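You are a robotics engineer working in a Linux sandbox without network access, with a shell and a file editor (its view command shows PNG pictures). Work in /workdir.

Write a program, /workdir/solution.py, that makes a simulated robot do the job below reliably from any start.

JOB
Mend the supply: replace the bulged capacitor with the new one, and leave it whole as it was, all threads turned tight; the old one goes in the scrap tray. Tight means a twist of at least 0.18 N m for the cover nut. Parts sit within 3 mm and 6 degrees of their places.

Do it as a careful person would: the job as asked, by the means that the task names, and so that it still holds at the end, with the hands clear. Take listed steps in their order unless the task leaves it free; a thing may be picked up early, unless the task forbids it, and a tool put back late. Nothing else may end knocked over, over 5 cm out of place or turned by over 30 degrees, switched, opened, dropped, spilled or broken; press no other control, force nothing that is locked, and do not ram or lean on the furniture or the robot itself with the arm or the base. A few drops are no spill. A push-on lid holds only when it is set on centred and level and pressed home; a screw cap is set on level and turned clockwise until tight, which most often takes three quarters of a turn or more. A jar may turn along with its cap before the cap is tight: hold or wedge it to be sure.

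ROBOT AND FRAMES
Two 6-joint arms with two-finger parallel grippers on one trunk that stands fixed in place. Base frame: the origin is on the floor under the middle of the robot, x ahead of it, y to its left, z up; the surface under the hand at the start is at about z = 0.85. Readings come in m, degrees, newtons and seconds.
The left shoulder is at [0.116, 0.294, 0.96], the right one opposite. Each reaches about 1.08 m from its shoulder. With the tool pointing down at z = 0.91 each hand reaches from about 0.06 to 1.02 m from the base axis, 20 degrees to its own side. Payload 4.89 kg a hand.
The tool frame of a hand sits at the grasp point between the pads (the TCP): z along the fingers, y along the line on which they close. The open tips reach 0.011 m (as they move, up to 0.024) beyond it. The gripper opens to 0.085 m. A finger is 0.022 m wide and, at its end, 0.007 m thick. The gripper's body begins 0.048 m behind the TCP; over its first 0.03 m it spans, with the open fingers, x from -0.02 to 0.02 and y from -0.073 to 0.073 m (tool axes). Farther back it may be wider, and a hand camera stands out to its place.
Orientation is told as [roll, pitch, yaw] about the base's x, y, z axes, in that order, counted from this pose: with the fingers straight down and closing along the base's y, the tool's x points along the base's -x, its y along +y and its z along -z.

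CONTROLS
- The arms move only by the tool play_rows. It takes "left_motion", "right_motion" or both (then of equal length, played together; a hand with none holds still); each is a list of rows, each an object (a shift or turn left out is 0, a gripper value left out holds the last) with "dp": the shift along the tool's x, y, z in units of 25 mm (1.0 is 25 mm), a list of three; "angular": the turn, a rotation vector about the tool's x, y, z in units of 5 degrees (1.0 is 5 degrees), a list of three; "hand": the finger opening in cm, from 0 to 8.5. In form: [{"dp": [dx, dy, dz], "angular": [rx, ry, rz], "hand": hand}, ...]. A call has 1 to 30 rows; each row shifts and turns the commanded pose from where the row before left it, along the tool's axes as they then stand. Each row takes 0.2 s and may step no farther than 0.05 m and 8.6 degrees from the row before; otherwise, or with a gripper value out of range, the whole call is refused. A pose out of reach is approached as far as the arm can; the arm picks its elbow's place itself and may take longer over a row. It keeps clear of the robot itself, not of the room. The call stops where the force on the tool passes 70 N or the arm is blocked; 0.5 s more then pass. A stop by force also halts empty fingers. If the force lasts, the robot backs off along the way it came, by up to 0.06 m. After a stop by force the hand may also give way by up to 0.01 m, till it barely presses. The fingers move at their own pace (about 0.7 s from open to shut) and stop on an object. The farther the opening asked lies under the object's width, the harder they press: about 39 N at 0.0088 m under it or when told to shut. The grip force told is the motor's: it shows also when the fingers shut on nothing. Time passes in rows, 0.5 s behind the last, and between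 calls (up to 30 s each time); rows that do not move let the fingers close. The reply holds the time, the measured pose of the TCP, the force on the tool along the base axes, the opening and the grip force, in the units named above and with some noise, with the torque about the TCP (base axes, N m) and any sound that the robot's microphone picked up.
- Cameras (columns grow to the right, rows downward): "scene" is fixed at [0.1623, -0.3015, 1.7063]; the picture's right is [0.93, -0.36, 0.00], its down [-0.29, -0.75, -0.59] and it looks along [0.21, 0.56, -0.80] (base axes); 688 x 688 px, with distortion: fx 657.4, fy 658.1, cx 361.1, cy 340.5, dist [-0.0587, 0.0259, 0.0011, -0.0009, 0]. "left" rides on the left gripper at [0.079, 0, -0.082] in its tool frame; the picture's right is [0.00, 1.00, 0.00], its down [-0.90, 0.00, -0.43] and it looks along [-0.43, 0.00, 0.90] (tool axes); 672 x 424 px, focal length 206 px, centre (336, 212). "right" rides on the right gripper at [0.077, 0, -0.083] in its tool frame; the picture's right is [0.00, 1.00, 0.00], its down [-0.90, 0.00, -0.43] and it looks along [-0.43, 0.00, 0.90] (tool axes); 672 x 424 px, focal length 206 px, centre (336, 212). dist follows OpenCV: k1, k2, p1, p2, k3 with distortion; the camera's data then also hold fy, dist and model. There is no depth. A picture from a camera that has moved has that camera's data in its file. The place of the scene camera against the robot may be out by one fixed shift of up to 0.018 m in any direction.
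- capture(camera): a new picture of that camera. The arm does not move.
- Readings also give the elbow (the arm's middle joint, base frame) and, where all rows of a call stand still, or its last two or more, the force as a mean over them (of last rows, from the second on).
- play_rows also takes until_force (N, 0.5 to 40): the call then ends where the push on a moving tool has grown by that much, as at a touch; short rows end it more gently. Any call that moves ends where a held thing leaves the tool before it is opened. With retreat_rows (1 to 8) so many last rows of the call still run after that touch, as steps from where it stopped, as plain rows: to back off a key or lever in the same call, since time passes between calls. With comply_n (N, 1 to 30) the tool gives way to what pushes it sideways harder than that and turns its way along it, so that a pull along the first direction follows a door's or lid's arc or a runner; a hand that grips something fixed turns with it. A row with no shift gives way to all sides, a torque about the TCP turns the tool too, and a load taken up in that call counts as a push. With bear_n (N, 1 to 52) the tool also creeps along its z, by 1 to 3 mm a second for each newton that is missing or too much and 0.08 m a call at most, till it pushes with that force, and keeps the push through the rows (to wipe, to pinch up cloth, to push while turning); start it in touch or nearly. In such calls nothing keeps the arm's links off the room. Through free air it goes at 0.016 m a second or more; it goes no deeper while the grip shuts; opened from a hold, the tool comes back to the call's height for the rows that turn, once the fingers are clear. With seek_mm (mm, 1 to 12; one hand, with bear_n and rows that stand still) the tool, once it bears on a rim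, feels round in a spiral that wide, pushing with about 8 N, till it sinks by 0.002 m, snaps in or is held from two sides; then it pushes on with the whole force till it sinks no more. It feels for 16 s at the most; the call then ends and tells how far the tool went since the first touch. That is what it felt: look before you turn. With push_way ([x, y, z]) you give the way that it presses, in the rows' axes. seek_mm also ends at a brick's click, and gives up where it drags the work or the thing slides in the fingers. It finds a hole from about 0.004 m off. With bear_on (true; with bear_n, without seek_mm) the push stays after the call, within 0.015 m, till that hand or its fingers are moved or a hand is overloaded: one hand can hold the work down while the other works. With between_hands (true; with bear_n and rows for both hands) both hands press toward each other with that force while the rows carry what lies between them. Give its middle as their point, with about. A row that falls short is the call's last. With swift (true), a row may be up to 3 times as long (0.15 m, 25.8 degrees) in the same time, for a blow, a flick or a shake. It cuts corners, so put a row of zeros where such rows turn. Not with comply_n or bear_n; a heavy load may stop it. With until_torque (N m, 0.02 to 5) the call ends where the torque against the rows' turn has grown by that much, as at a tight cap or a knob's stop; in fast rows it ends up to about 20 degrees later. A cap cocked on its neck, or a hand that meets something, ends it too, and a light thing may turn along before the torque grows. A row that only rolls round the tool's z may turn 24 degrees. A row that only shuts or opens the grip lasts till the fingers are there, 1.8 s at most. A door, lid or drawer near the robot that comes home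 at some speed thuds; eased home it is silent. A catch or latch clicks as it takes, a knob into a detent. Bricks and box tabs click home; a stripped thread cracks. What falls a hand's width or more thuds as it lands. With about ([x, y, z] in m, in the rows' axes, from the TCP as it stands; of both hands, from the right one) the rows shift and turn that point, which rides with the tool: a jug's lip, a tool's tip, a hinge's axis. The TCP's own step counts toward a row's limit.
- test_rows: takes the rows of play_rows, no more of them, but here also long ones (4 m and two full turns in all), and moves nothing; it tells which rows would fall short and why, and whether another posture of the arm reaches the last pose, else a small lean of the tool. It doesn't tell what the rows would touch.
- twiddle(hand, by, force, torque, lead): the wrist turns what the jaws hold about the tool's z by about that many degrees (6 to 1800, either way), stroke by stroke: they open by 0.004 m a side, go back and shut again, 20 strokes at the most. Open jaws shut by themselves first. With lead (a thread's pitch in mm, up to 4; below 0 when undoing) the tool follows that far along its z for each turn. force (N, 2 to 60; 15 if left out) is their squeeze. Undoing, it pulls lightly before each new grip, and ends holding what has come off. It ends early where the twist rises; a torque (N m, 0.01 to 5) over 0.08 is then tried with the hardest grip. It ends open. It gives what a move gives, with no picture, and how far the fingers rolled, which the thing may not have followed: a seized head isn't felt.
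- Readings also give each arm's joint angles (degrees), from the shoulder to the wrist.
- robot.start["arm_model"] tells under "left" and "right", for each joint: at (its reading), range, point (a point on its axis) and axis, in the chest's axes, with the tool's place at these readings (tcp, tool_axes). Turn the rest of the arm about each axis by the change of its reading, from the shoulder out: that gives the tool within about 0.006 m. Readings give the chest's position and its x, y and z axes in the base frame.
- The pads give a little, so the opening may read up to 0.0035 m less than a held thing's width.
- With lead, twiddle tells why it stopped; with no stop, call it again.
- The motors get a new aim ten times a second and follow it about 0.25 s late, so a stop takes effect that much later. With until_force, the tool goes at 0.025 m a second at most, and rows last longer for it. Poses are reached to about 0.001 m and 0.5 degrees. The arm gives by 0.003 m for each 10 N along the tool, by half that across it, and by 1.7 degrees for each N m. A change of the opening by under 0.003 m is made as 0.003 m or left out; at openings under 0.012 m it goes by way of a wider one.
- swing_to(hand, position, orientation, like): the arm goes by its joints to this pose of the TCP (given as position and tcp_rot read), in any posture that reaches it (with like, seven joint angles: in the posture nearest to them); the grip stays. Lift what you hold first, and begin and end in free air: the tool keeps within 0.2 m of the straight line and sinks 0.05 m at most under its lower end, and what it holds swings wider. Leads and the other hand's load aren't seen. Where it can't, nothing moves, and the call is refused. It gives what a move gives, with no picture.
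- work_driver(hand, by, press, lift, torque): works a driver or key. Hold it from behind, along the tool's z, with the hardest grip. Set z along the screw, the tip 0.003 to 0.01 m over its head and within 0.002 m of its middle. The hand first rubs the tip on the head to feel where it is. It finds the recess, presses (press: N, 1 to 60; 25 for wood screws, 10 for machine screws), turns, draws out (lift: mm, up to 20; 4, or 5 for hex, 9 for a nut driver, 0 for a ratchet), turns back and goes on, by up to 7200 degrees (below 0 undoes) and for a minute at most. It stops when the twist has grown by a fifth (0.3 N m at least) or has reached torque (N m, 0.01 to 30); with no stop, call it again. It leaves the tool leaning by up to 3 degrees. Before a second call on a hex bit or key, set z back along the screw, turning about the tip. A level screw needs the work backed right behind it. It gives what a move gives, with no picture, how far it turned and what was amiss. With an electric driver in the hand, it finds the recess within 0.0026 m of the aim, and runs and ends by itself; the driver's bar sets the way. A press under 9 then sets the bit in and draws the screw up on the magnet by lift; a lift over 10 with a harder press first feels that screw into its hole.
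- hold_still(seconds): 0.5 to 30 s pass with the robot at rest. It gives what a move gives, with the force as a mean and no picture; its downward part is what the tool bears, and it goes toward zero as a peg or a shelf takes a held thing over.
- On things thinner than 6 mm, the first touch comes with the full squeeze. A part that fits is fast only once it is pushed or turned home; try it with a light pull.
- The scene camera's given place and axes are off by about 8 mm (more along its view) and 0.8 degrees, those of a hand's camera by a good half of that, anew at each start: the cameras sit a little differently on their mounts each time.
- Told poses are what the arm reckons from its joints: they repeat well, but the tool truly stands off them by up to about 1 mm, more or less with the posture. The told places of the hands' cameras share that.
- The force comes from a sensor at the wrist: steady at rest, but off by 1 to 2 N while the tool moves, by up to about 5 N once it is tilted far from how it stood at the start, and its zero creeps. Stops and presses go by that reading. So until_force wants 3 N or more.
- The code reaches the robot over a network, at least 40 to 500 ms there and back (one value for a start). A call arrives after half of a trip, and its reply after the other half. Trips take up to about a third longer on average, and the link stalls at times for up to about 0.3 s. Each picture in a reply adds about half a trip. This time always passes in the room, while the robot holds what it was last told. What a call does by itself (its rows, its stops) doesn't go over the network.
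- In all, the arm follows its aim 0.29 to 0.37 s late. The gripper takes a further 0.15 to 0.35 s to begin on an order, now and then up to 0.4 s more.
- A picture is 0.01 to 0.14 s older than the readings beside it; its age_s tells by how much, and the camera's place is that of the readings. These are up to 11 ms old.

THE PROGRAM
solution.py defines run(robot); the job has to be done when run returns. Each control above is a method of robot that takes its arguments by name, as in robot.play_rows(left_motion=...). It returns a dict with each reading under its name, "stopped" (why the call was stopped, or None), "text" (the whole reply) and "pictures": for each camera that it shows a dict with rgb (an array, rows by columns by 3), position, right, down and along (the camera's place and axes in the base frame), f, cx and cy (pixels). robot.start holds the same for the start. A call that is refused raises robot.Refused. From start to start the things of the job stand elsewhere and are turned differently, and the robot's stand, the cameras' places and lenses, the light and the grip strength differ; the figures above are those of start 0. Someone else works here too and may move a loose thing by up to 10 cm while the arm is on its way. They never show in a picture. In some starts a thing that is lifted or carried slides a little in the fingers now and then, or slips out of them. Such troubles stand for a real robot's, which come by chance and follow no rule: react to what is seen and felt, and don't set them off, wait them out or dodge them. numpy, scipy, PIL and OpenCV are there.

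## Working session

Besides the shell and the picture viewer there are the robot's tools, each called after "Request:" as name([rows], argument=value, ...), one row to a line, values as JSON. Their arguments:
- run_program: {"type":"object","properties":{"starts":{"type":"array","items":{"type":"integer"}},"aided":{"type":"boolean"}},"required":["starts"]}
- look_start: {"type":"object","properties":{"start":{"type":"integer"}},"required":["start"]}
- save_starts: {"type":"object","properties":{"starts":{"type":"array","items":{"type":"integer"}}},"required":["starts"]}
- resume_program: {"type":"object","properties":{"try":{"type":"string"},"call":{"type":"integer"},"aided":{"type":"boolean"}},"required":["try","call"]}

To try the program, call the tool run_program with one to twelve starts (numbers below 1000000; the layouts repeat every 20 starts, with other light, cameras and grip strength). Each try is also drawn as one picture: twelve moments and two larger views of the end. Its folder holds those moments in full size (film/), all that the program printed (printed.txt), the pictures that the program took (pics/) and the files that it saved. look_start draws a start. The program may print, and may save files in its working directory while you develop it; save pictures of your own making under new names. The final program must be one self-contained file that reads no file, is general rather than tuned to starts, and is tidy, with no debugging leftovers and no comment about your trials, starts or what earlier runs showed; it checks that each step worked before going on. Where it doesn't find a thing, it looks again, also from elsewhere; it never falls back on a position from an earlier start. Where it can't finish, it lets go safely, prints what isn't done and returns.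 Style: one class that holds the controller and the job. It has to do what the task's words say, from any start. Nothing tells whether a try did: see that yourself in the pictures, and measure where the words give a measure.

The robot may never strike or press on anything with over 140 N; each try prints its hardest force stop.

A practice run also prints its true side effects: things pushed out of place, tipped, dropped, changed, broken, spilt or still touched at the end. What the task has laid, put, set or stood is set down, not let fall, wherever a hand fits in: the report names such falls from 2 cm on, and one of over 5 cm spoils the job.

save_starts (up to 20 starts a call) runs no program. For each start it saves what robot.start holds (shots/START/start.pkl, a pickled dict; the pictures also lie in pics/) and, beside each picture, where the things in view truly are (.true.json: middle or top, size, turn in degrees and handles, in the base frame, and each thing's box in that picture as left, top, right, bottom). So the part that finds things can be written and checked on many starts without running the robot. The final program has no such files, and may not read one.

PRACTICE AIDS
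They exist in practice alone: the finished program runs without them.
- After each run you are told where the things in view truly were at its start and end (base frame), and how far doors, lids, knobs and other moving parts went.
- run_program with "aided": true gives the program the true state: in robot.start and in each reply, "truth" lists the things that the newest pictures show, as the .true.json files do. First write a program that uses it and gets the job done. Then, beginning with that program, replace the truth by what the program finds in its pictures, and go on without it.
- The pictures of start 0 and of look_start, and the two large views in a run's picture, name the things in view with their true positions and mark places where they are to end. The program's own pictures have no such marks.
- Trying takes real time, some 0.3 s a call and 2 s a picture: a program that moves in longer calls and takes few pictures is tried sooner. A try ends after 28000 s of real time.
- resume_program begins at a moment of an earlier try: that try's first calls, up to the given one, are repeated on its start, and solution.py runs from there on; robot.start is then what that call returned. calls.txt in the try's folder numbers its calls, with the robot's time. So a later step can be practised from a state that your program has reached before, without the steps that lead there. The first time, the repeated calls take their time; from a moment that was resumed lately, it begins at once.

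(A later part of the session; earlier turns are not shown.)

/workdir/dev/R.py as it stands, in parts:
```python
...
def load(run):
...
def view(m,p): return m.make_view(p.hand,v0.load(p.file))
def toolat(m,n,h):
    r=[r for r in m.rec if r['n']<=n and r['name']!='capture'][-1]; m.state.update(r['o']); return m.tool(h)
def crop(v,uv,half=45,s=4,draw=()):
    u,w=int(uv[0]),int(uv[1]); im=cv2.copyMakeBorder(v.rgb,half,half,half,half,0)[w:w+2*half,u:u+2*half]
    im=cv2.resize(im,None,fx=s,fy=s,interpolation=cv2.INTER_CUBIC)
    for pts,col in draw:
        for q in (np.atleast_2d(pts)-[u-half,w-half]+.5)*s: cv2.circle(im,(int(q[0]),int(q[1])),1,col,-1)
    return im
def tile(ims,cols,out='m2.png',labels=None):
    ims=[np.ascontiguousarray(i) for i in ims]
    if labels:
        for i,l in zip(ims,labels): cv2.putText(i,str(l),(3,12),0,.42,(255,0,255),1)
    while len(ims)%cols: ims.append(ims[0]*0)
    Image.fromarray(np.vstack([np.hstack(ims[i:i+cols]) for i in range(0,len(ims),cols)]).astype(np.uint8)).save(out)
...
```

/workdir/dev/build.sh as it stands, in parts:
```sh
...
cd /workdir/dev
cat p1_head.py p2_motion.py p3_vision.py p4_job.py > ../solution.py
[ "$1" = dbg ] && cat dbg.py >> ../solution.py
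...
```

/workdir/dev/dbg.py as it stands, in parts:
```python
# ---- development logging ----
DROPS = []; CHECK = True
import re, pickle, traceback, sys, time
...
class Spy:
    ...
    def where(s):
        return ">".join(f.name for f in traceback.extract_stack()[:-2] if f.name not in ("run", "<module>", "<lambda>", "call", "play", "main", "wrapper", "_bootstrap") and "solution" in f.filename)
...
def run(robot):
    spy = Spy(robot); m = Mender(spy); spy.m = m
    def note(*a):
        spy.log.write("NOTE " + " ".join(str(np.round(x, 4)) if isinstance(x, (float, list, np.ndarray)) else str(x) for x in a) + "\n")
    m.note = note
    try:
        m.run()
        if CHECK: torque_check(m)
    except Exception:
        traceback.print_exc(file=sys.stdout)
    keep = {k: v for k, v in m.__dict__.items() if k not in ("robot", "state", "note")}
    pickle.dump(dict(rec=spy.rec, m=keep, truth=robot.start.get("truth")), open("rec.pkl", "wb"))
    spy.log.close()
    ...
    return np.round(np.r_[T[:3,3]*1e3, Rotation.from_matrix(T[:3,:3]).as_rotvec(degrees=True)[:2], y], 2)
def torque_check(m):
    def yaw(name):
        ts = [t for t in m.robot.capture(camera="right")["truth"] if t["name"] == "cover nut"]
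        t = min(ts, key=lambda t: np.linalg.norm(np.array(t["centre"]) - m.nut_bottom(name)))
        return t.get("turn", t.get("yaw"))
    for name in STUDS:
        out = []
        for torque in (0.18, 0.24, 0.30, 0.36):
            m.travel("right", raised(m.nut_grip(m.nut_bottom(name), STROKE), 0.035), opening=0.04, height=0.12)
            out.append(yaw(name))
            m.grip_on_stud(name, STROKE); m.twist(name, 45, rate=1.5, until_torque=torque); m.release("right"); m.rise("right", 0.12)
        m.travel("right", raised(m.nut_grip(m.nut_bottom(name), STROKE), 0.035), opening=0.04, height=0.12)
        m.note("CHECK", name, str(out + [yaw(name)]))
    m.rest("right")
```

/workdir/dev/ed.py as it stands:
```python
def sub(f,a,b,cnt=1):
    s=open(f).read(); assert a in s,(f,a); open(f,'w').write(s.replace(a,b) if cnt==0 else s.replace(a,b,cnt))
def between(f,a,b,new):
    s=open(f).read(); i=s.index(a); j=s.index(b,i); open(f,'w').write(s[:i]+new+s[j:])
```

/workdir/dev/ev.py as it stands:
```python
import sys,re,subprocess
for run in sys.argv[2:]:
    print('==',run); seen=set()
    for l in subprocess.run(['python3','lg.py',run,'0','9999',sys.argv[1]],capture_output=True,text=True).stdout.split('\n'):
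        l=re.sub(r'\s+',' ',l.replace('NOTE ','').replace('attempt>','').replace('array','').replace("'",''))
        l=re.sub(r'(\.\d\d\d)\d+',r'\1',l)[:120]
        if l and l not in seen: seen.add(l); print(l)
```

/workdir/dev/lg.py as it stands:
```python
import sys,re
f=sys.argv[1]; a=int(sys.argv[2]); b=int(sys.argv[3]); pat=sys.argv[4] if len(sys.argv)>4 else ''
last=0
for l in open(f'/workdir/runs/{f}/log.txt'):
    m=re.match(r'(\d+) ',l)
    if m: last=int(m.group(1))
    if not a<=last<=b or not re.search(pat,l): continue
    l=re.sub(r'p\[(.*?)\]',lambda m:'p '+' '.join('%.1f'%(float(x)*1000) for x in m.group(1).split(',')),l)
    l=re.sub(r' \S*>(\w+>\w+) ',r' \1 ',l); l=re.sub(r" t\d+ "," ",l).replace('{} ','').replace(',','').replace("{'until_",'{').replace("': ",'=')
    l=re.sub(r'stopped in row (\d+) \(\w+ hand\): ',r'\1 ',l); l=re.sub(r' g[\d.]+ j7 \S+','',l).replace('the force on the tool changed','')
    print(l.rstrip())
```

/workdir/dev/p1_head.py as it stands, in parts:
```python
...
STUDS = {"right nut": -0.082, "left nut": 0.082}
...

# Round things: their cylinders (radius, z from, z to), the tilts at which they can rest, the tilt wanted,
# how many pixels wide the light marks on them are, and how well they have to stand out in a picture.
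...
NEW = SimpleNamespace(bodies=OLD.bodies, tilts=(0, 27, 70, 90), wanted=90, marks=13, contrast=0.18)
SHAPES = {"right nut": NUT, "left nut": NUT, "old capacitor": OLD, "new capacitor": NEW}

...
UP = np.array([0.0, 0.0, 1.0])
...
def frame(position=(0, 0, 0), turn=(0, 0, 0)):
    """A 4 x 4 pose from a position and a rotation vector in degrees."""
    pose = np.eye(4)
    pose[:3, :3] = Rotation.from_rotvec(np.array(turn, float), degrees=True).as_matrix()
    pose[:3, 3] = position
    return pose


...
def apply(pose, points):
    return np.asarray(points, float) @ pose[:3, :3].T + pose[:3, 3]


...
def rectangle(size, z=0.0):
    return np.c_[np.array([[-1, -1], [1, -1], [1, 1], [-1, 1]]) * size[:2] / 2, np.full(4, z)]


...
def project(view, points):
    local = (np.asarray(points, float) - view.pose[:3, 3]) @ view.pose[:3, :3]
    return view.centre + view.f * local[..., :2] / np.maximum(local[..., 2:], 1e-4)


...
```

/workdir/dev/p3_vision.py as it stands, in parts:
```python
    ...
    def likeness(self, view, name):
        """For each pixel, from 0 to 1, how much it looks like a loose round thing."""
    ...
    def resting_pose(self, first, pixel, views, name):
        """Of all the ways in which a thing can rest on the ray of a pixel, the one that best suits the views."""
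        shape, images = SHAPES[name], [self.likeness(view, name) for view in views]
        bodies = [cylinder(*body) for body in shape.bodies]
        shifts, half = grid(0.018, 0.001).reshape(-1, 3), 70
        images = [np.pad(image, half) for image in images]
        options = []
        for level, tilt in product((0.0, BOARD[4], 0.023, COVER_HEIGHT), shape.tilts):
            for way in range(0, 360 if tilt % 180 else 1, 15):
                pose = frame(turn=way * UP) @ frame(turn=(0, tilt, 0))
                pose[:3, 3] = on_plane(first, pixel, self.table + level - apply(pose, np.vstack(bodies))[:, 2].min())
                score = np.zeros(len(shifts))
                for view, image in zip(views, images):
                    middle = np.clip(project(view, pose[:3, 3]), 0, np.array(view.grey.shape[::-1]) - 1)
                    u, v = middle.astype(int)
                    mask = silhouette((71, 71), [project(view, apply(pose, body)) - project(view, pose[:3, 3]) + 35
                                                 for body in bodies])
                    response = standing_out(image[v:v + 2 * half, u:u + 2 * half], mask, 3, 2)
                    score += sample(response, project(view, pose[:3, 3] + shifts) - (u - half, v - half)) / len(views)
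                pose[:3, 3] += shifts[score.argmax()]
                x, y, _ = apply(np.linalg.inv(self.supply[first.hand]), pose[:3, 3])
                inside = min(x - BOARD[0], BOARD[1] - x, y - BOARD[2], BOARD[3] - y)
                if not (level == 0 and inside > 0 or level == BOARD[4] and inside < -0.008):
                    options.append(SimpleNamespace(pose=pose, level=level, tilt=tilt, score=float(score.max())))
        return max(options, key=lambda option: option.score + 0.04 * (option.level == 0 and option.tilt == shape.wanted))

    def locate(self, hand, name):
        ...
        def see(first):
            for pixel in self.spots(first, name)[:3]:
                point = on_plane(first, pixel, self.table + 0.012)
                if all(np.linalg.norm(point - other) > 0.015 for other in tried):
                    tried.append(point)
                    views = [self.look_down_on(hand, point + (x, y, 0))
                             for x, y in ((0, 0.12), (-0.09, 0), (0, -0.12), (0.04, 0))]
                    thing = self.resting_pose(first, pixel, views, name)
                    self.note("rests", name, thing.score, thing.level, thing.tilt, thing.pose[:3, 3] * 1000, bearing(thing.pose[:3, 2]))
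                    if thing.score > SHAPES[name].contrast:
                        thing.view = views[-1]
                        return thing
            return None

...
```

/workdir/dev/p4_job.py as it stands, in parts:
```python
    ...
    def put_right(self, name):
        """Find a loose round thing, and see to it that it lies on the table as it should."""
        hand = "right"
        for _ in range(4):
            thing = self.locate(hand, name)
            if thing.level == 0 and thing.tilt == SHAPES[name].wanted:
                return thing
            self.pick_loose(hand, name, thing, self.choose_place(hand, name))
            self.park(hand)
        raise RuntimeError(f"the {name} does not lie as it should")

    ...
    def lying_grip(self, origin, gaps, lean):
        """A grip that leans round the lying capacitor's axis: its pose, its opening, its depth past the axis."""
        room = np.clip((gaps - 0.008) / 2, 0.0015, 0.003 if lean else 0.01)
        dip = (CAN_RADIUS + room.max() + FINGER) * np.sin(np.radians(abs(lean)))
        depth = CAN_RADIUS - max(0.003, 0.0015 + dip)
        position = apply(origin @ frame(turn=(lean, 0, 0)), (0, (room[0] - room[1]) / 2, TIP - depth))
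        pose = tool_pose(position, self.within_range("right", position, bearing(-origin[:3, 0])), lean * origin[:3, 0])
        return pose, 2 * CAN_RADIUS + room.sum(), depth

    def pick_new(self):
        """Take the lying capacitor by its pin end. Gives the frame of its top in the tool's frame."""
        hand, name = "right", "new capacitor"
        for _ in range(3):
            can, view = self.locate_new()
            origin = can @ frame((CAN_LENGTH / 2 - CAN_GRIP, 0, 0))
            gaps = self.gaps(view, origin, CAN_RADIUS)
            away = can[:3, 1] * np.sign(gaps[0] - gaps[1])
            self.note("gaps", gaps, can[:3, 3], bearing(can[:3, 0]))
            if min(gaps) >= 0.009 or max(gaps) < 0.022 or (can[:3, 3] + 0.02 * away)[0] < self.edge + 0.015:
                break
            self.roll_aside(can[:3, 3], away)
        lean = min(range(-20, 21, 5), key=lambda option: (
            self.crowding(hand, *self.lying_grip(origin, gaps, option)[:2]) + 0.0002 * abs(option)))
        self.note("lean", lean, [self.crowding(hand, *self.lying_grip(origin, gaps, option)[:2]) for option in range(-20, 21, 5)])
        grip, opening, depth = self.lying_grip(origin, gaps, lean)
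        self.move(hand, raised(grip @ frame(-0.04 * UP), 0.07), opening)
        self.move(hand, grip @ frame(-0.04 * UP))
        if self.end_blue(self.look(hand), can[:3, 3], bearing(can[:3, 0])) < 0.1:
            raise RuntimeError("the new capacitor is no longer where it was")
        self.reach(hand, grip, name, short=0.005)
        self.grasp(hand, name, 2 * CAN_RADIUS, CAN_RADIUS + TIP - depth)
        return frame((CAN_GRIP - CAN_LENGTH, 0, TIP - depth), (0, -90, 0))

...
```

```bash
cd /workdir/dev; for s in 58 60; do grep -E "twist .*until_torque.*STOP|CHECK" ../runs/032_start$s/log.txt | sed -E 's/attempt>//; s/put_on_nut>tighten>//; s/ p\[[^]]*\]//; s/STOP stopped in//; s/\(right hand\).*//; s/w0.*j7/j7/' | cut -c1-170; done; python3 - <<'E'
import pickle
d=pickle.load(open('../runs/032_start58/rec.pkl','rb'))
for r in d['rec']:
    if 'twist' in r['where'] and r['o'].get('stopped'): print(r['n'],r['o']['stopped'][:200])
E
```

```text
280 t576 r twist {'until_torque': 0.12} r[0.0, -0.2, 49.5] F[-1.3, -0.4, 1.6] M[0.04, -0.01, -0.25] j7 -10.5  row 8 
283 t581 r twist {'until_torque': 0.3} r[-0.1, 0.0, -178.6] F[0.2, 0.2, 1.0] M[0.0, 0.06, -0.27] j7 -142.3  row 3 
339 t696 r twist {'until_torque': 0.12} r[-0.1, 0.0, 19.9] F[-0.1, 0.4, 1.2] M[0.1, -0.03, -0.11] j7 3.3  row 8 
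343 t704 r twist {'until_torque': 0.3} r[-0.1, 0.1, 150.6] F[-1.0, 0.1, 0.9] M[0.09, -0.1, -0.26] j7 -127.5  row 7 
356 t726 r torque_check>twist {'until_torque': 0.18} r[0.0, 0.1, 166.3] F[0.2, 1.0, 1.2] M[-0.24, -0.01, -0.15] j7 -143.2  row 3 
367 t743 r torque_check>twist {'until_torque': 0.24} r[-0.1, 0.0, 142.6] F[-0.1, 0.0, 1.1] M[0.19, -0.07, -0.13] j7 -119.5  row 18 
378 t757 r torque_check>twist {'until_torque': 0.3} r[0.0, -0.1, 166.0] F[-0.5, -0.7, 1.6] M[0.21, 0.01, -0.14] j7 -142.9  row 3 
389 t769 r torque_check>twist {'until_torque': 0.36} r[0.0, -0.1, 166.0] F[-0.6, -0.6, 2.1] M[0.06, 0.03, -0.2] j7 -142.9  row 3 
NOTE CHECK right nut [145.0, 145.0, 136.0, 134.0, 133.0]
402 t787 r torque_check>twist {'until_torque': 0.18} r[0.0, 0.3, 170.9] F[0.0, 0.4, 0.6] M[-0.05, 0.01, -0.25] j7 -131.7  row 10 
413 t800 r torque_check>twist {'until_torque': 0.24} r[-0.4, 0.0, -177.9] F[-0.2, -0.1, 1.6] M[0.09, -0.02, -0.19] j7 -143.2  row 3 
424 t812 r torque_check>twist {'until_torque': 0.3} r[-0.2, 0.0, -179.0] F[-1.0, 0.2, 2.5] M[-0.08, 0.0, -0.27] j7 -141.9  row 3 
435 t826 r torque_check>twist {'until_torque': 0.36} r[-0.1, 0.0, 178.8] F[-0.5, -0.5, 2.0] M[-0.17, 0.11, -0.03] j7 -139.7  row 4 
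NOTE CHECK left nut [-33.0, -45.0, -46.0, -47.0, -52.0]
301 t633 r twist {'until_torque': 0.12} r[0.0, -0.1, 56.0] F[0.2, 2.5, -0.4] M[0.04, -0.15, -0.13] j7 -6.6  row 8 
304 t640 r twist {'until_torque': 0.3} r[-0.1, -0.2, -174.1] F[-0.5, -0.2, 0.0] M[-0.02, -0.02, -0.23] j7 -136.6  row 5 
355 t752 r twist {'until_torque': 0.12} r[-0.1, -0.2, 31.8] F[0.9, 0.6, -0.6] M[0.03, 0.13, -0.23] j7 5.3  row 8 
358 t757 r twist {'until_torque': 0.3} r[0.1, 0.2, 179.8] F[-0.1, 0.2, 0.0] M[0.11, -0.03, -0.25] j7 -142.7  row 3 
371 t781 r torque_check>twist {'until_torque': 0.18} r[0.2, 0.3, -179.3] F[-0.3, -0.5, 1.1] M[0.11, -0.05, -0.27] j7 -143.6  row 2 
382 t795 r torque_check>twist {'until_torque': 0.24} r[0.0, 0.0, -179.7] F[0.1, 1.0, 0.5] M[-0.05, 0.02, -0.27] j7 -143.4  row 3 
393 t809 r torque_check>twist {'until_torque': 0.3} r[0.0, 0.0, 179.9] F[-0.7, -0.5, 1.0] M[0.12, -0.04, -0.26] j7 -142.9  row 3 
404 t823 r torque_check>twist {'until_torque': 0.36} r[-0.1, 0.0, 177.9] F[0.0, 0.7, 0.5] M[0.01, 0.0, -0.24] j7 -141.0  row 4 
NOTE CHECK right nut [-49.0, -49.0, -50.0, -51.0, -54.0]
417 t841 r torque_check>twist {'until_torque': 0.18} r[-0.3, -0.2, -175.3] F[-0.7, -0.4, 0.2] M[0.15, -0.09, -0.14] j7 -135.5  row 7 
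428 t855 r torque_check>twist {'until_torque': 0.24} r[0.0, 0.2, -170.3] F[-0.7, -0.6, 0.2] M[0.16, -0.1, -0.12] j7 -140.3  row 3 
439 t870 r torque_check>twist {'until_torque': 0.3} r[-0.1, 0.2, -172.9] F[0.5, 1.4, 0.0] M[-0.21, 0.0, -0.05] j7 -137.7  row 5 
450 t887 r torque_check>twist {'until_torque': 0.36} r[0.1, -0.1, -179.2] F[-0.9, 0.2, 0.0] M[0.15, -0.2, -0.26] j7 -131.4  row 10 
NOTE CHECK left nut [-31.0, -39.0, -42.0, -47.0, -53.0]
280 stopped in row 8 (right hand): the torque grew by the amount asked; the commanded pose is now the measured one
283 stopped in row 3 (right hand): the torque grew by the amount asked; the commanded pose is now the measured one
339 stopped in row 8 (right hand): the torque grew by the amount asked; the commanded pose is now the measured one
343 stopped in row 7 (right hand): the torque grew by the amount asked; the commanded pose is now the measured one
356 stopped in row 3 (right hand): the torque grew by the amount asked; the commanded pose is now the measured one
367 stopped in row 18 (right hand): the torque grew by the amount asked; the commanded pose is now the measured one
378 stopped in row 3 (right hand): the torque grew by the amount asked; the commanded pose is now the measured one
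389 stopped in row 3 (right hand): the torque grew by the amount asked; the commanded pose is now the measured one
402 stopped in row 10 (right hand): the torque grew by the amount asked; the commanded pose is now the measured one
413 stopped in row 3 (right hand): the torque grew by the amount asked; the commanded pose is now the measured one
424 stopped in row 3 (right hand): the torque grew by the amount asked; the commanded pose is now the measured one
435 stopped in row 4 (right hand): the torque grew by the amount asked; the commanded pose is now the measured one
```

```bash
cd /workdir/dev; cat > t11.py <<'E'
from R import *
m,P=load('032_start56'); ims=[]
for p in P:
    if 150<p.n<176:
        v=view(m,p); t=[t for t in p.truth if t['name']=='new capacitor']; print(p.n,p.where[-40:],t and t[0]['centre'])
        ims.append(crop(v,project(v,np.array([.398,-.164,.862])),60,3))
tile(ims[-8:],4)
E
python3 t11.py; python3 ev.py 'box|across|blue' 032_start56 | head -5
```

```text
152 attempt>read_polarity>look_down_on>look [0.398, -0.164, 0.862]
156 ut_right>locate>search>look_down_on>look [0.398, -0.164, 0.862]
158 ight>locate>search>see>look_down_on>look [0.398, -0.164, 0.862]
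160 ight>locate>search>see>look_down_on>look [0.398, -0.164, 0.862]
162 ight>locate>search>see>look_down_on>look [0.398, -0.164, 0.862]
164 ight>locate>search>see>look_down_on>look [0.398, -0.164, 0.862]
166 ew>pick_new>locate_new>look_down_on>look [0.398, -0.164, 0.862]
168 ew>pick_new>locate_new>look_down_on>look [0.398, -0.164, 0.862]
170 ew>pick_new>locate_new>look_down_on>look [0.398, -0.164, 0.862]
173 attempt>plug_in_new>pick_new>look [0.398, -0.164, 0.862]
== 032_start56
box 0.039 0.022 51.340 [ 397.606 -166.772 864.995]
blue [ 0.242 -0.082]
across -0.010 0.011
box 0.039 0.022 50.710 [ 397.241 -166.661 864.995]
```

View /workdir/dev/m2.png

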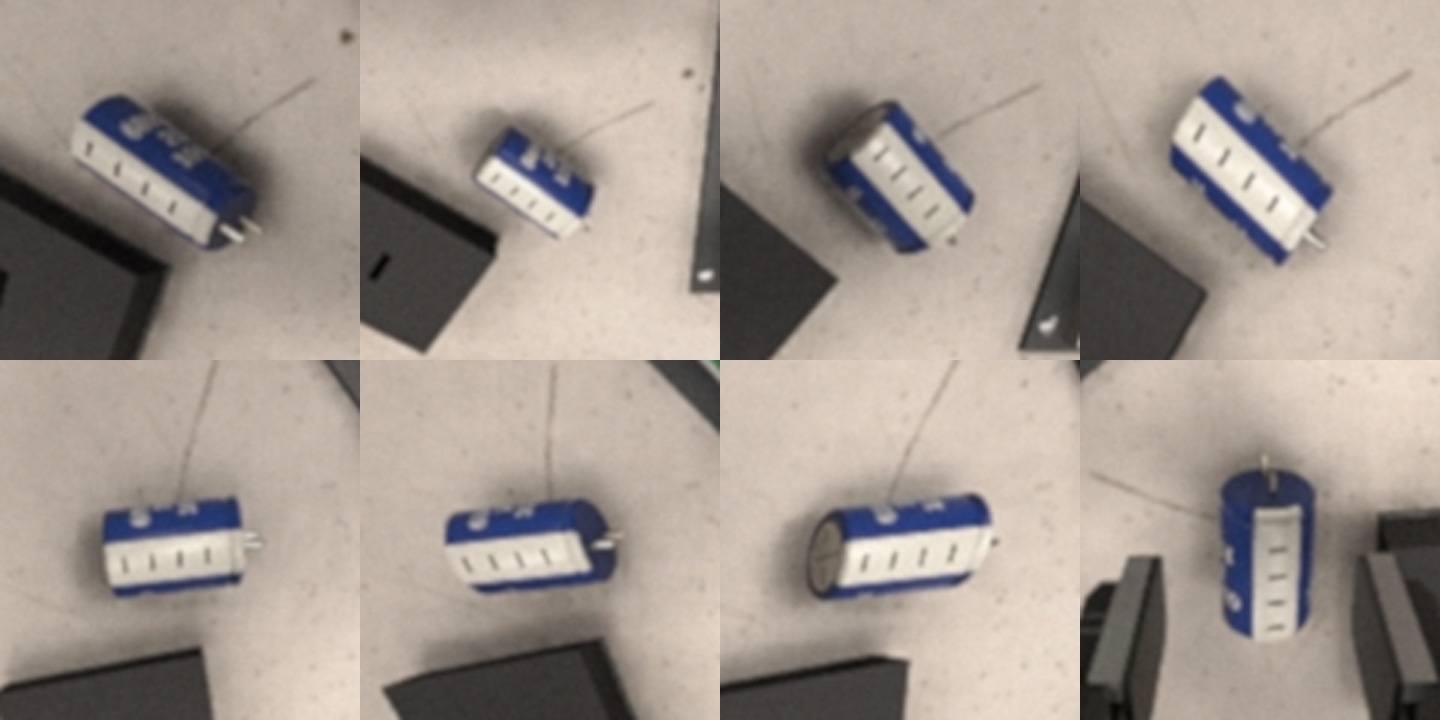

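```bash
cd /workdir/dev; cat > t11.py <<'E'
from R import *
m,P=load('032_start56')
p=[p for p in P if p.n==173][0]
f=[t for t in p.truth if 'foam' in t['name']][0]; print(f)
F=frame(f['centre'],f['yaw']*UP); c=apply(F,rectangle(np.array(f['size']),f['size'][2]/2))
for n in (174,202,230):
    T=toolat(m,n,'right'); print(n,(apply(np.linalg.inv(T),c)*1000).round(1).tolist(), m.state['right_grip_width'])
for r in m.rec:
    if r['n'] in (172,174,202): print(r['n'],r['o']['stopped'],r['o']['right_position'],r['o']['right_force'])
E
python3 t11.py; sed -n '/^171 /,/^178 /p' ../runs/032_start56/log.txt | sed 's/attempt>//' | cut -c1-170
```

```text
{'name': 'small foam holder', 'centre': [0.428, -0.225, 0.86], 'size': [0.07, 0.056, 0.02], 'yaw': -124.0, 'tilt': 0, 'foot_top_z': [0.85, 0.87]}
174 [[-5.6, 32.5, 13.4], [-75.3, 38.1, 13.3], [-70.8, 93.9, 13.0], [-1.1, 88.3, 13.1]] 0.0401
202 [[-5.7, 25.7, 18.4], [-75.4, 31.7, 15.9], [-70.2, 84.1, -3.2], [-0.5, 78.1, -0.8]] 0.0312
230 [[-5.6, 30.8, 24.1], [-75.3, 36.0, 26.0], [-70.9, 88.5, 45.1], [-1.1, 83.2, 43.2]] 0.0308
172 None [0.4028, -0.1554, 0.9172] [-0.3, 0.2, -0.2]
174 stopped in row 16 (right hand): the force on the tool changed by as much as was asked; the commanded pose now lies on the row's line, as far along as the tool got [0.4025, -0.1558, 0.8836] [-0.4, 0.5, 0.0]
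202 stopped in row 13 (right hand): the force on the tool changed by as much as was asked; the commanded pose now lies on the row's line, as far along as the tool got [0.4141, -0.1647, 0.8961] [1.2, 1.2, 3.1]
171 t385 r plug_in_new>pick_new>move {} p[0.4029, -0.156, 0.988] r[0.0, -0.3, -128.7] F[-0.5, -0.3, -0.5] M[0.03, -0.07, -0.02] w0.0401 g0.0 j7 148.3  
172 t386 r plug_in_new>pick_new>move {} p[0.4028, -0.1554, 0.9172] r[-0.3, 0.1, -128.6] F[-0.3, 0.2, -0.2] M[-0.04, -0.04, 0.0] w0.0401 g0.0 j7 148.0  
173 PIC right plug_in_new>pick_new>look
174 t390 r plug_in_new>pick_new>reach>feel {'until_force': 4.0} p[0.4025, -0.1558, 0.8836] r[-0.3, 0.1, -128.6] F[-0.4, 0.5, 0.0] M[-0.07, -0.05, -0.01] w0.0401 g0.0 j7 1
NOTE TROUBLE something is in the way of the new capacitor
175 t394 r clear_hands>back_off>feel {'until_force': 4.0} p[0.4027, -0.1556, 0.9036] r[-0.3, 0.1, -128.6] F[0.3, 0.1, -1.1] M[-0.02, 0.05, 0.0] w0.0401 g0.0 j7 148.0  
176 t395 r clear_hands>back_off>move {} p[0.4025, -0.1557, 0.944] r[-0.3, 0.2, -128.6] F[0.0, -0.2, -1.0] M[0.03, 0.02, -0.01] w0.0401 g0.2 j7 148.0  
177 t397 r clear_hands>rest>rise>move {} p[0.4022, -0.1557, 1.0305] r[-0.3, 0.2, -128.6] F[0.6, 0.0, -0.7] M[0.01, 0.09, -0.03] w0.0401 g0.1 j7 148.0  
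178 t401 r clear_hands>rest>move {} p[0.4497, -0.4793, 1.1517] r[-0.1, 0.1, 0.0] F[-0.5, -0.3, -0.4] M[0.05, -0.05, 0.0] w0.0401 g0.0 j7 -28.4  
```

```bash
cd /workdir/dev; grep -h "rests new" ../runs/031_start54/log.txt ../runs/027_start6/log.txt ../runs/029_start9/log.txt | awk '{print $5,$6,$7,$8,$9,$10,$11}' | sed 's/\.[0-9]* \([-0-9 ]*\)\.[0-9]* *\([0-9]*\)\.[0-9]*\].*/ \1/' | sort -n | awk '{k=$NF" "$(NF-1); if(!(k in s)){s[k]=1; print}}' | tail -12; for r in ../runs/026* ../runs/03[0-2]*; do echo -n "$(( ${r##*start} % 20 )):"; grep -m1 "NOTE rests new" $r/log.txt | awk '{printf "%.2f ", $5}'; grep -m1 "NOTE gaps" $r/log.txt | sed 's/NOTE gaps \[//; s/\].*//' | awk '{printf "%d/%d", $1*1000, $2*1000}'; echo -n " | "; done; cat > t11.py <<'E'
from R import *
m,P=load('031_start54'); ims=[]
S=[p for p in P if p.where.endswith('search>look_down_on>look') and 'put_right' in p.where]
for p in S[3:9]:
    v=view(m,p); l=m.likeness(v,'new capacitor'); im=v.rgb.copy(); im[l>.5]=(255,0,255); ims.append(im[:330])
tile(ims,2)
E
python3 t11.py
```

```text
0.1451 0.023 27 [695 170
0.1479 0.023 27 [695 173
0.1505 0.023 27 [695 169
0.2061 0.0 90 [ 599 -307
0.2064 0.0 90 [ 598 -307
0.2065 0.0 90 [ 599 -306
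0.2113 0.0 90 [ 598 -308
0.244 0.0 90 [ 599 -308
0.2621 0.0 90 [ 598 -309
0.2653 0.0 90 [ 545 -174
0.2782 0.0 90 [ 532 -186
0.3863 0.0 90 [ 611 -204
5:0.78 31/32 | 10:0.71 32/32 | 12:0.81 3/32 | 13:0.76 10/32 | 4:0.51 32/32 | 5:0.54 32/32 | 6:0.45 32/32 | 7:0.38 6/32 | 8:0.47 32/32 | 9:0.41 32/32 | 12: | 15:0.33 32/32 | 10:0.33 32/32 | 12:0.49 5/32 | 13:0.50 10/32 | 14:0.27 32/3 | 16:0.20 32/17 | 17:0.35 32/32 | 18:0.52 20/32 | 19:0.43 32/23 | 0:0.38 32/32 | 1:0.40 32/32 | 2:0.34 32/32 | 3:0.45 20/32 | 11:0.41 3/32 | 
```

View /workdir/dev/m2.png

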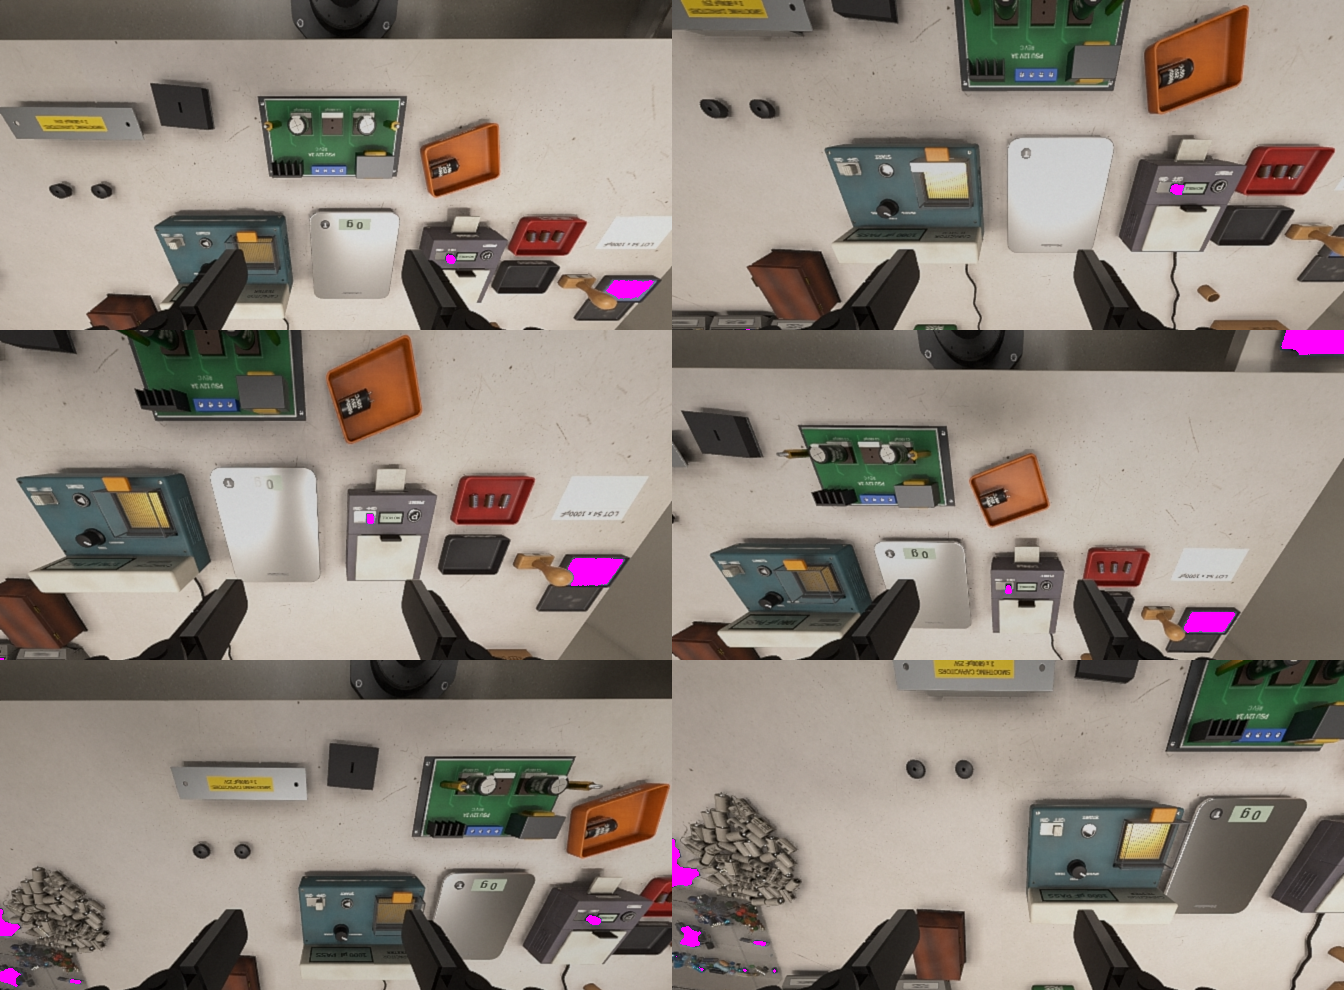

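```bash
cd /workdir/dev; python3 - <<'E'
from ed import *
between('p1_head.py','# Round things: their','SHAPES =','''# Round things: their cylinders (radius, z from, z to), the tilts at which they can rest, the tilt wanted, how many
# pixels wide their light marks are, and how well they have to stand out: lying as wanted, and lying otherwise.
NUT = SimpleNamespace(bodies=[(0.0125, -0.002, 0.007), (0.0065, -0.008, -0.002)], tilts=(0, 45, 90, 180),
                      wanted=0, marks=3, contrast=(0.29, 0.29))
OLD = SimpleNamespace(bodies=[(0.0118, -0.019, 0.019)], tilts=(0, 70, 90), wanted=90, marks=9, contrast=(0.29, 0.29))
NEW = SimpleNamespace(bodies=OLD.bodies, tilts=(0, 27, 70, 90), wanted=90, marks=13, contrast=(0.12, 0.21))
''')
sub('p3_vision.py','options.append(SimpleNamespace(pose=pose, level=level, tilt=tilt, score=float(score.max())))','''options.append(SimpleNamespace(pose=pose, level=level, tilt=tilt, score=float(score.max()),
                                                   amiss=level > 0 or tilt != shape.wanted))''')
sub('p3_vision.py','option.score + 0.04 * (option.level == 0 and option.tilt == shape.wanted))','option.score - 0.04 * option.amiss)')
sub('p3_vision.py','SHAPES[name].contrast:','SHAPES[name].contrast[thing.amiss]:')
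sub('p4_job.py','if thing.level == 0 and thing.tilt == SHAPES[name].wanted:','if not thing.amiss:')
sub('p4_job.py','room = np.clip((gaps - 0.008) / 2, 0.0015,','room = np.clip((gaps - 0.013) / 2, 0.0015,')
sub('p4_job.py','if min(gaps) >= 0.009 or','if min(gaps) >= 0.013 or')
sub('dbg.py','def torque_check(m):','def torque_check(m, names=STUDS):')
sub('dbg.py','    for name in STUDS:\n        out','    for name in names:\n        out')
sub('dbg.py','''    try:
        m.run()
        if CHECK: torque_check(m)''','''    if CHECK == "order":
        put = m.put_on_nut
        def put2(name):
            put(name)
            if name == "left nut":
                for _ in range(4): m.robot.hold_still(seconds=30)
                torque_check(m, ["left nut"])
        m.put_on_nut = put2
    try:
        m.run()
        if CHECK: torque_check(m, ["left nut", "right nut"])''')
sub('dbg.py','CHECK = True','CHECK = "order"')
E
./build.sh dbg; for r in ../runs/032*; do grep "torque_check>twist {'until_torque': 0.36" $r/log.txt | awk '{g=""; for(i=1;i<=NF;i++) if($i~/^g[0-9]/) g=$i; printf "%s %s ", g, ($0~/STOP/?"S":"-")}'; done; echo; python3 t9.py 031_start54 | cut -c1-110 | sort -u | head -5
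```

```text
1454 ../solution.py
g33.8 S g33.5 S g40.3 S g40.3 S g38.9 S g38.6 S g41.5 S g41.6 S g37.2 S g36.9 S g44.0 S g44.0 S g41.7 S g41.9 S g40.2 S g39.3 S g33.9 S g34.0 S 
031 54 new c T 90 -> 90 0.0 {0: 0.08, 27: 0.17, 70: 0.26, 90: 0.29} [ 2.4 -1.9 -0.8] 2.5
031 54 new c T 90 -> 90 0.0 {0: 0.13, 27: 0.18, 70: 0.24, 90: 0.3} [ 2.4 -0.9  0.2] 2.6
031 54 new c T None -> 27 0.023 {0: 0.1, 27: 0.13, 70: 0.1, 90: 0.08} None 2.7
031 54 new c T None -> 27 0.023 {0: 0.1, 27: 0.14, 70: 0.1, 90: 0.09} None 2.8
031 54 new c T None -> 27 0.023 {0: 0.1, 27: 0.15, 70: 0.1, 90: 0.09} None 2.6
```

Request:
run_program(starts=[76,73,74], aided=true)

```text
start 76: the program crashed; ended at 1196 s after 490 calls; force stops 0; side effects: none; picture: runs/033_start76/film.png
truly, at the start (base frame, m): capacitor cover middle [0.366, 0.01, 0.908], turned -90.0 degrees; smoothing capacitor middle [0.366, 0.056, 0.89], turned -90.0 degrees; new capacitor middle [0.398, -0.164, 0.862], turned 141.0 degrees; smoothing capacitor middle [0.366, -0.036, 0.89], turned -90.0 degrees; cover nut middle [0.366, 0.092, 0.928], turned -90.0 degrees; cover nut middle [0.366, -0.072, 0.928], turned -90.0 degrees; bulged capacitor middle [0.366, 0.01, 0.89], turned -90.0 degrees; scrap tray top [0.39, 0.223, 0.854], turned 64.0 degrees; tester switch middle [0.555, -0.263, 0.908], slid to 0.0 (shut 0.0, open 0.014); tester dial middle [0.618, -0.225, 0.909], turned to 0.0 degrees (shut 0.0, open 120.0); tester start key middle [0.558, -0.215, 0.902], slid to -0.0 (shut 0.0, open 0.002); tester cover middle [0.564, -0.128, 0.92], turned to -0.0 degrees (shut 0.0, open 100.0); capacitor tester middle [0.61, -0.19, 0.9], turned -90.0 degrees; print key middle [0.581, 0.285, 0.907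], slid to -0.0 (shut 0.0, open 0.002); printer switch middle [0.583, 0.217, 0.913], slid to 0.0 (shut 0.0, open 0.014); small foam holder middle [0.428, -0.225, 0.86], turned -124.0 degrees
truly, at the end (base frame, m): capacitor cover middle [0.366, 0.011, 0.908], turned -90.0 degrees; smoothing capacitor middle [0.366, 0.056, 0.89], turned -90.0 degrees; new capacitor middle [0.366, 0.01, 0.89], turned -90.0 degrees; smoothing capacitor middle [0.366, -0.036, 0.89], turned -90.0 degrees; cover nut middle [0.366, 0.092, 0.928], turned -54.0 degrees; cover nut middle [0.366, -0.072, 0.928], turned 118.0 degrees; bulged capacitor middle [0.395, 0.239, 0.867], turned -22.0 degrees; scrap tray top [0.391, 0.223, 0.854], turned 64.0 degrees; reject tray middle [0.57, 0.425, 0.861], turned -90.0 degrees; 1000 microfarad 16 volt radial capacitor middle [0.57, 0.399, 0.86], turned 16.0 degrees; print key middle [0.581, 0.285, 0.907], slid to -0.0 (shut 0.0, open 0.002); tester switch middle [0.555, -0.263, 0.908], slid to 0.0 (shut 0.0, open 0.014); printer switch middle [0.583, 0.217, 0.913], slid to 0.0 (shut 0.0, open 0.014); tester start key middle [0.558, -0.215, 0.902], slid to -0.0 (shut 0.0, open 0.002); small foam holder middle [0.428, -0.225, 0.86], turned -124.0 degrees; tester dial middle [0.618, -0.225, 0.909], turned to 0.0 degrees (shut 0.0, open 120.0)
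truly, parts that move: tester switch slides from 0 (shut) to 14 (open) mm: 0 at the start, 0 to 0 on the way, 0 at the end; tester dial turns from 0 (shut) to 120 (open) degrees: 0 at the start, 0 to 0 on the way, 0 at the end; tester start key slides from 0 (shut) to 2 (open) mm: -0 at the start, -0 to -0 on the way, -0 at the end; tester cover turns from 0 (shut) to 100 (open) degrees: -0 at the start, -0 to -0 on the way, -0 at the end; print key slides from 0 (shut) to 2 (open) mm: -0 at the start, -0 to -0 on the way, -0 at the end; printer switch slides from 0 (shut) to 14 (open) mm: 0 at the start, 0 to 0 on the way, 0 at the end; parts scale tare button slides from 0 (shut) to 2 (open) mm: -0 at the start, -0 to -0 on the way, -0 at the end; printer lid turns from 0 (shut) to 100 (open) degrees: -0 at the start, -0 to -0 on the way, -0 at the end
Done.
Traceback (most recent call last):
  File "solution.py", line 1436, in run
    pickle.dump(dict(rec=spy.rec, m=keep, truth=robot.start.get("truth")), open("rec.pkl", "wb"))
    ~~~~~~~~~~~^^^^^^^^^^^^^^^^^^^^^^^^^^^^^^^^^^^^^^^^^^^^^^^^^^^^^^^^^^^^^^^^^^^^^^^^^^^^^^^^^^
AttributeError: Can't get local object 'run.<locals>.put2'

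start 73: the program crashed; ended at 1329 s after 621 calls; force stops 0; side effects: none; picture: runs/033_start73/film.png
truly, at the start (base frame, m): capacitor cover middle [0.416, -0.04, 0.908], turned -90.0 degrees; smoothing capacitor middle [0.416, 0.006, 0.89], turned -90.0 degrees; new capacitor middle [0.518, -0.165, 0.862], turned -6.0 degrees; smoothing capacitor middle [0.416, -0.086, 0.89], turned -90.0 degrees; cover nut middle [0.416, 0.042, 0.928], turned -90.0 degrees; cover nut middle [0.416, -0.122, 0.928], turned -90.0 degrees; bulged capacitor middle [0.416, -0.04, 0.89], turned -90.0 degrees; scrap tray top [0.427, 0.196, 0.854], turned -91.0 degrees; tester switch middle [0.605, -0.313, 0.908], slid to 0.0 (shut 0.0, open 0.014); tester start key middle [0.608, -0.265, 0.902], slid to -0.0 (shut 0.0, open 0.002); tester cover middle [0.614, -0.178, 0.92], turned to -0.0 degrees (shut 0.0, open 100.0); tester dial middle [0.668, -0.275, 0.909], turned to 0.0 degrees (shut 0.0, open 120.0); print key middle [0.631, 0.235, 0.907], slid to -0.0 (shut 0.0, open 0.002); printer switch middle [0.633, 0.167, 0.913], slid to 0.0 (shut 0.0, open 0.014); capacitor tester middle [0.66, -0.24, 0.9], turned -90.0 degrees; small foam holder middle [0.399, -0.247, 0.86], turned -72.0 degrees
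truly, at the end (base frame, m): capacitor cover middle [0.416, -0.04, 0.908], turned -90.0 degrees; smoothing capacitor middle [0.416, 0.006, 0.89], turned -90.0 degrees; new capacitor middle [0.416, -0.04, 0.89], turned -90.0 degrees; smoothing capacitor middle [0.416, -0.086, 0.89], turned -90.0 degrees; cover nut middle [0.416, 0.042, 0.928], turned -54.0 degrees; cover nut middle [0.416, -0.122, 0.928], turned 132.0 degrees; bulged capacitor middle [0.427, 0.203, 0.867], turned -3.0 degrees; scrap tray top [0.427, 0.196, 0.854], turned -91.0 degrees; tester switch middle [0.605, -0.313, 0.908], slid to 0.0 (shut 0.0, open 0.014); 1000 microfarad 16 volt radial capacitor middle [0.62, 0.401, 0.86], turned 0.0 degrees; 1000 microfarad 16 volt radial capacitor middle [0.62, 0.375, 0.86], turned 8.0 degrees; reject tray middle [0.62, 0.375, 0.861], turned -90.0 degrees; lot card middle [0.62, 0.57, 0.85], turned -90.0 degrees; 1000 microfarad 16 volt radial capacitor middle [0.62, 0.349, 0.86], turned 16.0 degrees; tester start key middle [0.608, -0.265, 0.902], slid to -0.0 (shut 0.0, open 0.002); small foam holder middle [0.399, -0.247, 0.86], turned -72.0 degrees
truly, parts that move: tester switch slides from 0 (shut) to 14 (open) mm: 0 at the start, 0 to 0 on the way, 0 at the end; tester start key slides from 0 (shut) to 2 (open) mm: -0 at the start, -0 to -0 on the way, -0 at the end; tester cover turns from 0 (shut) to 100 (open) degrees: -0 at the start, -0 to -0 on the way, -0 at the end; tester dial turns from 0 (shut) to 120 (open) degrees: 0 at the start, 0 to 0 on the way, 0 at the end; print key slides from 0 (shut) to 2 (open) mm: -0 at the start, -0 to -0 on the way, -0 at the end; printer switch slides from 0 (shut) to 14 (open) mm: 0 at the start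, 0 to 0 on the way, 0 at the end; parts scale tare button slides from 0 (shut) to 2 (open) mm: -0 at the start, -0 to -0 on the way, -0 at the end; printer lid turns from 0 (shut) to 100 (open) degrees: -0 at the start, -0 to -0 on the way, -0 at the end
Trouble: the old capacitor slipped out of the left hand
Trouble: something is in the way of the old capacitor
Trouble: something is in the way of the old capacitor
Trouble: the new capacitor does not go home
Done.
Traceback (most recent call last):
  File "solution.py", line 1436, in run
    pickle.dump(dict(rec=spy.rec, m=keep, truth=robot.start.get("truth")), open("rec.pkl", "wb"))
    ~~~~~~~~~~~^^^^^^^^^^^^^^^^^^^^^^^^^^^^^^^^^^^^^^^^^^^^^^^^^^^^^^^^^^^^^^^^^^^^^^^^^^^^^^^^^^
AttributeError: Can't get local object 'run.<locals>.put2'

start 74: the program crashed; ended at 1208 s after 536 calls; force stops 0; side effects: none; picture: runs/033_start74/film.png
truly, at the start (base frame, m): capacitor cover middle [0.466, -0.04, 0.908], turned -90.0 degrees; smoothing capacitor middle [0.466, 0.006, 0.89], turned -90.0 degrees; new capacitor middle [0.543, -0.174, 0.862], turned -137.0 degrees; smoothing capacitor middle [0.466, -0.086, 0.89], turned -90.0 degrees; cover nut middle [0.466, 0.042, 0.928], turned -90.0 degrees; cover nut middle [0.466, -0.122, 0.928], turned -90.0 degrees; bulged capacitor middle [0.466, -0.04, 0.89], turned -90.0 degrees; scrap tray top [0.524, 0.169, 0.854], turned -70.0 degrees; print key middle [0.681, 0.235, 0.907], slid to -0.0 (shut 0.0, open 0.002); printer switch middle [0.683, 0.167, 0.913], slid to 0.0 (shut 0.0, open 0.014); scrap tray middle [0.524, 0.169, 0.863], turned -70.0 degrees; printer lid middle [0.753, 0.2, 0.908], turned to -0.0 degrees (shut 0.0, open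 100.0); label printer middle [0.711, 0.2, 0.877], turned -90.0 degrees; 1000 microfarad 16 volt radial capacitor middle [0.67, 0.349, 0.86], turned 16.0 degrees; tester switch middle [0.655, -0.313, 0.908], slid to 0.0 (shut 0.0, open 0.014); tester cover middle [0.664, -0.178, 0.92], turned to -0.0 degrees (shut 0.0, open 100.0)
truly, at the end (base frame, m): capacitor cover middle [0.466, -0.041, 0.908], turned -90.0 degrees; smoothing capacitor middle [0.466, 0.006, 0.89], turned -90.0 degrees; new capacitor middle [0.466, -0.04, 0.89], turned -90.0 degrees; smoothing capacitor middle [0.466, -0.086, 0.89], turned -90.0 degrees; cover nut middle [0.466, 0.042, 0.928], turned 122.0 degrees; cover nut middle [0.466, -0.122, 0.928], turned 124.0 degrees; bulged capacitor middle [0.53, 0.151, 0.867], turned 20.0 degrees; scrap tray top [0.524, 0.168, 0.854], turned -70.0 degrees; tester switch middle [0.655, -0.313, 0.908], slid to 0.0 (shut 0.0, open 0.014); small foam holder middle [0.444, -0.261, 0.86], turned -95.0 degrees; 1000 microfarad 16 volt radial capacitor middle [0.67, 0.401, 0.86], turned 0.0 degrees; 1000 microfarad 16 volt radial capacitor middle [0.67, 0.375, 0.86], turned 8.0 degrees; reject tray middle [0.67, 0.375, 0.861], turned -90.0 degrees; lot card middle [0.67, 0.57, 0.85], turned -90.0 degrees; 1000 microfarad 16 volt radial capacitor middle [0.67, 0.349, 0.86], turned 16.0 degrees; tester start key middle [0.658, -0.265, 0.902], slid to -0.0 (shut 0.0, open 0.002)
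truly, parts that move: print key slides from 0 (shut) to 2 (open) mm: -0 at the start, -0 to -0 on the way, -0 at the end; printer switch slides from 0 (shut) to 14 (open) mm: 0 at the start, 0 to 0 on the way, 0 at the end; printer lid turns from 0 (shut) to 100 (open) degrees: -0 at the start, -0 to -0 on the way, -0 at the end; tester switch slides from 0 (shut) to 14 (open) mm: 0 at the start, 0 to 0 on the way, 0 at the end; tester cover turns from 0 (shut) to 100 (open) degrees: -0 at the start, -0 to -0 on the way, -0 at the end; tester start key slides from 0 (shut) to 2 (open) mm: -0 at the start, -0 to -0 on the way, -0 at the end; tester dial turns from 0 (shut) to 120 (open) degrees: 0 at the start, 0 to 0 on the way, 0 at the end; parts scale tare button slides from 0 (shut) to 2 (open) mm: -0 at the start, -0 to -0 on the way, -0 at the end
Done.
Traceback (most recent call last):
  File "solution.py", line 1436, in run
    pickle.dump(dict(rec=spy.rec, m=keep, truth=robot.start.get("truth")), open("rec.pkl", "wb"))
    ~~~~~~~~~~~^^^^^^^^^^^^^^^^^^^^^^^^^^^^^^^^^^^^^^^^^^^^^^^^^^^^^^^^^^^^^^^^^^^^^^^^^^^^^^^^^^
AttributeError: Can't get local object 'run.<locals>.put2'
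```

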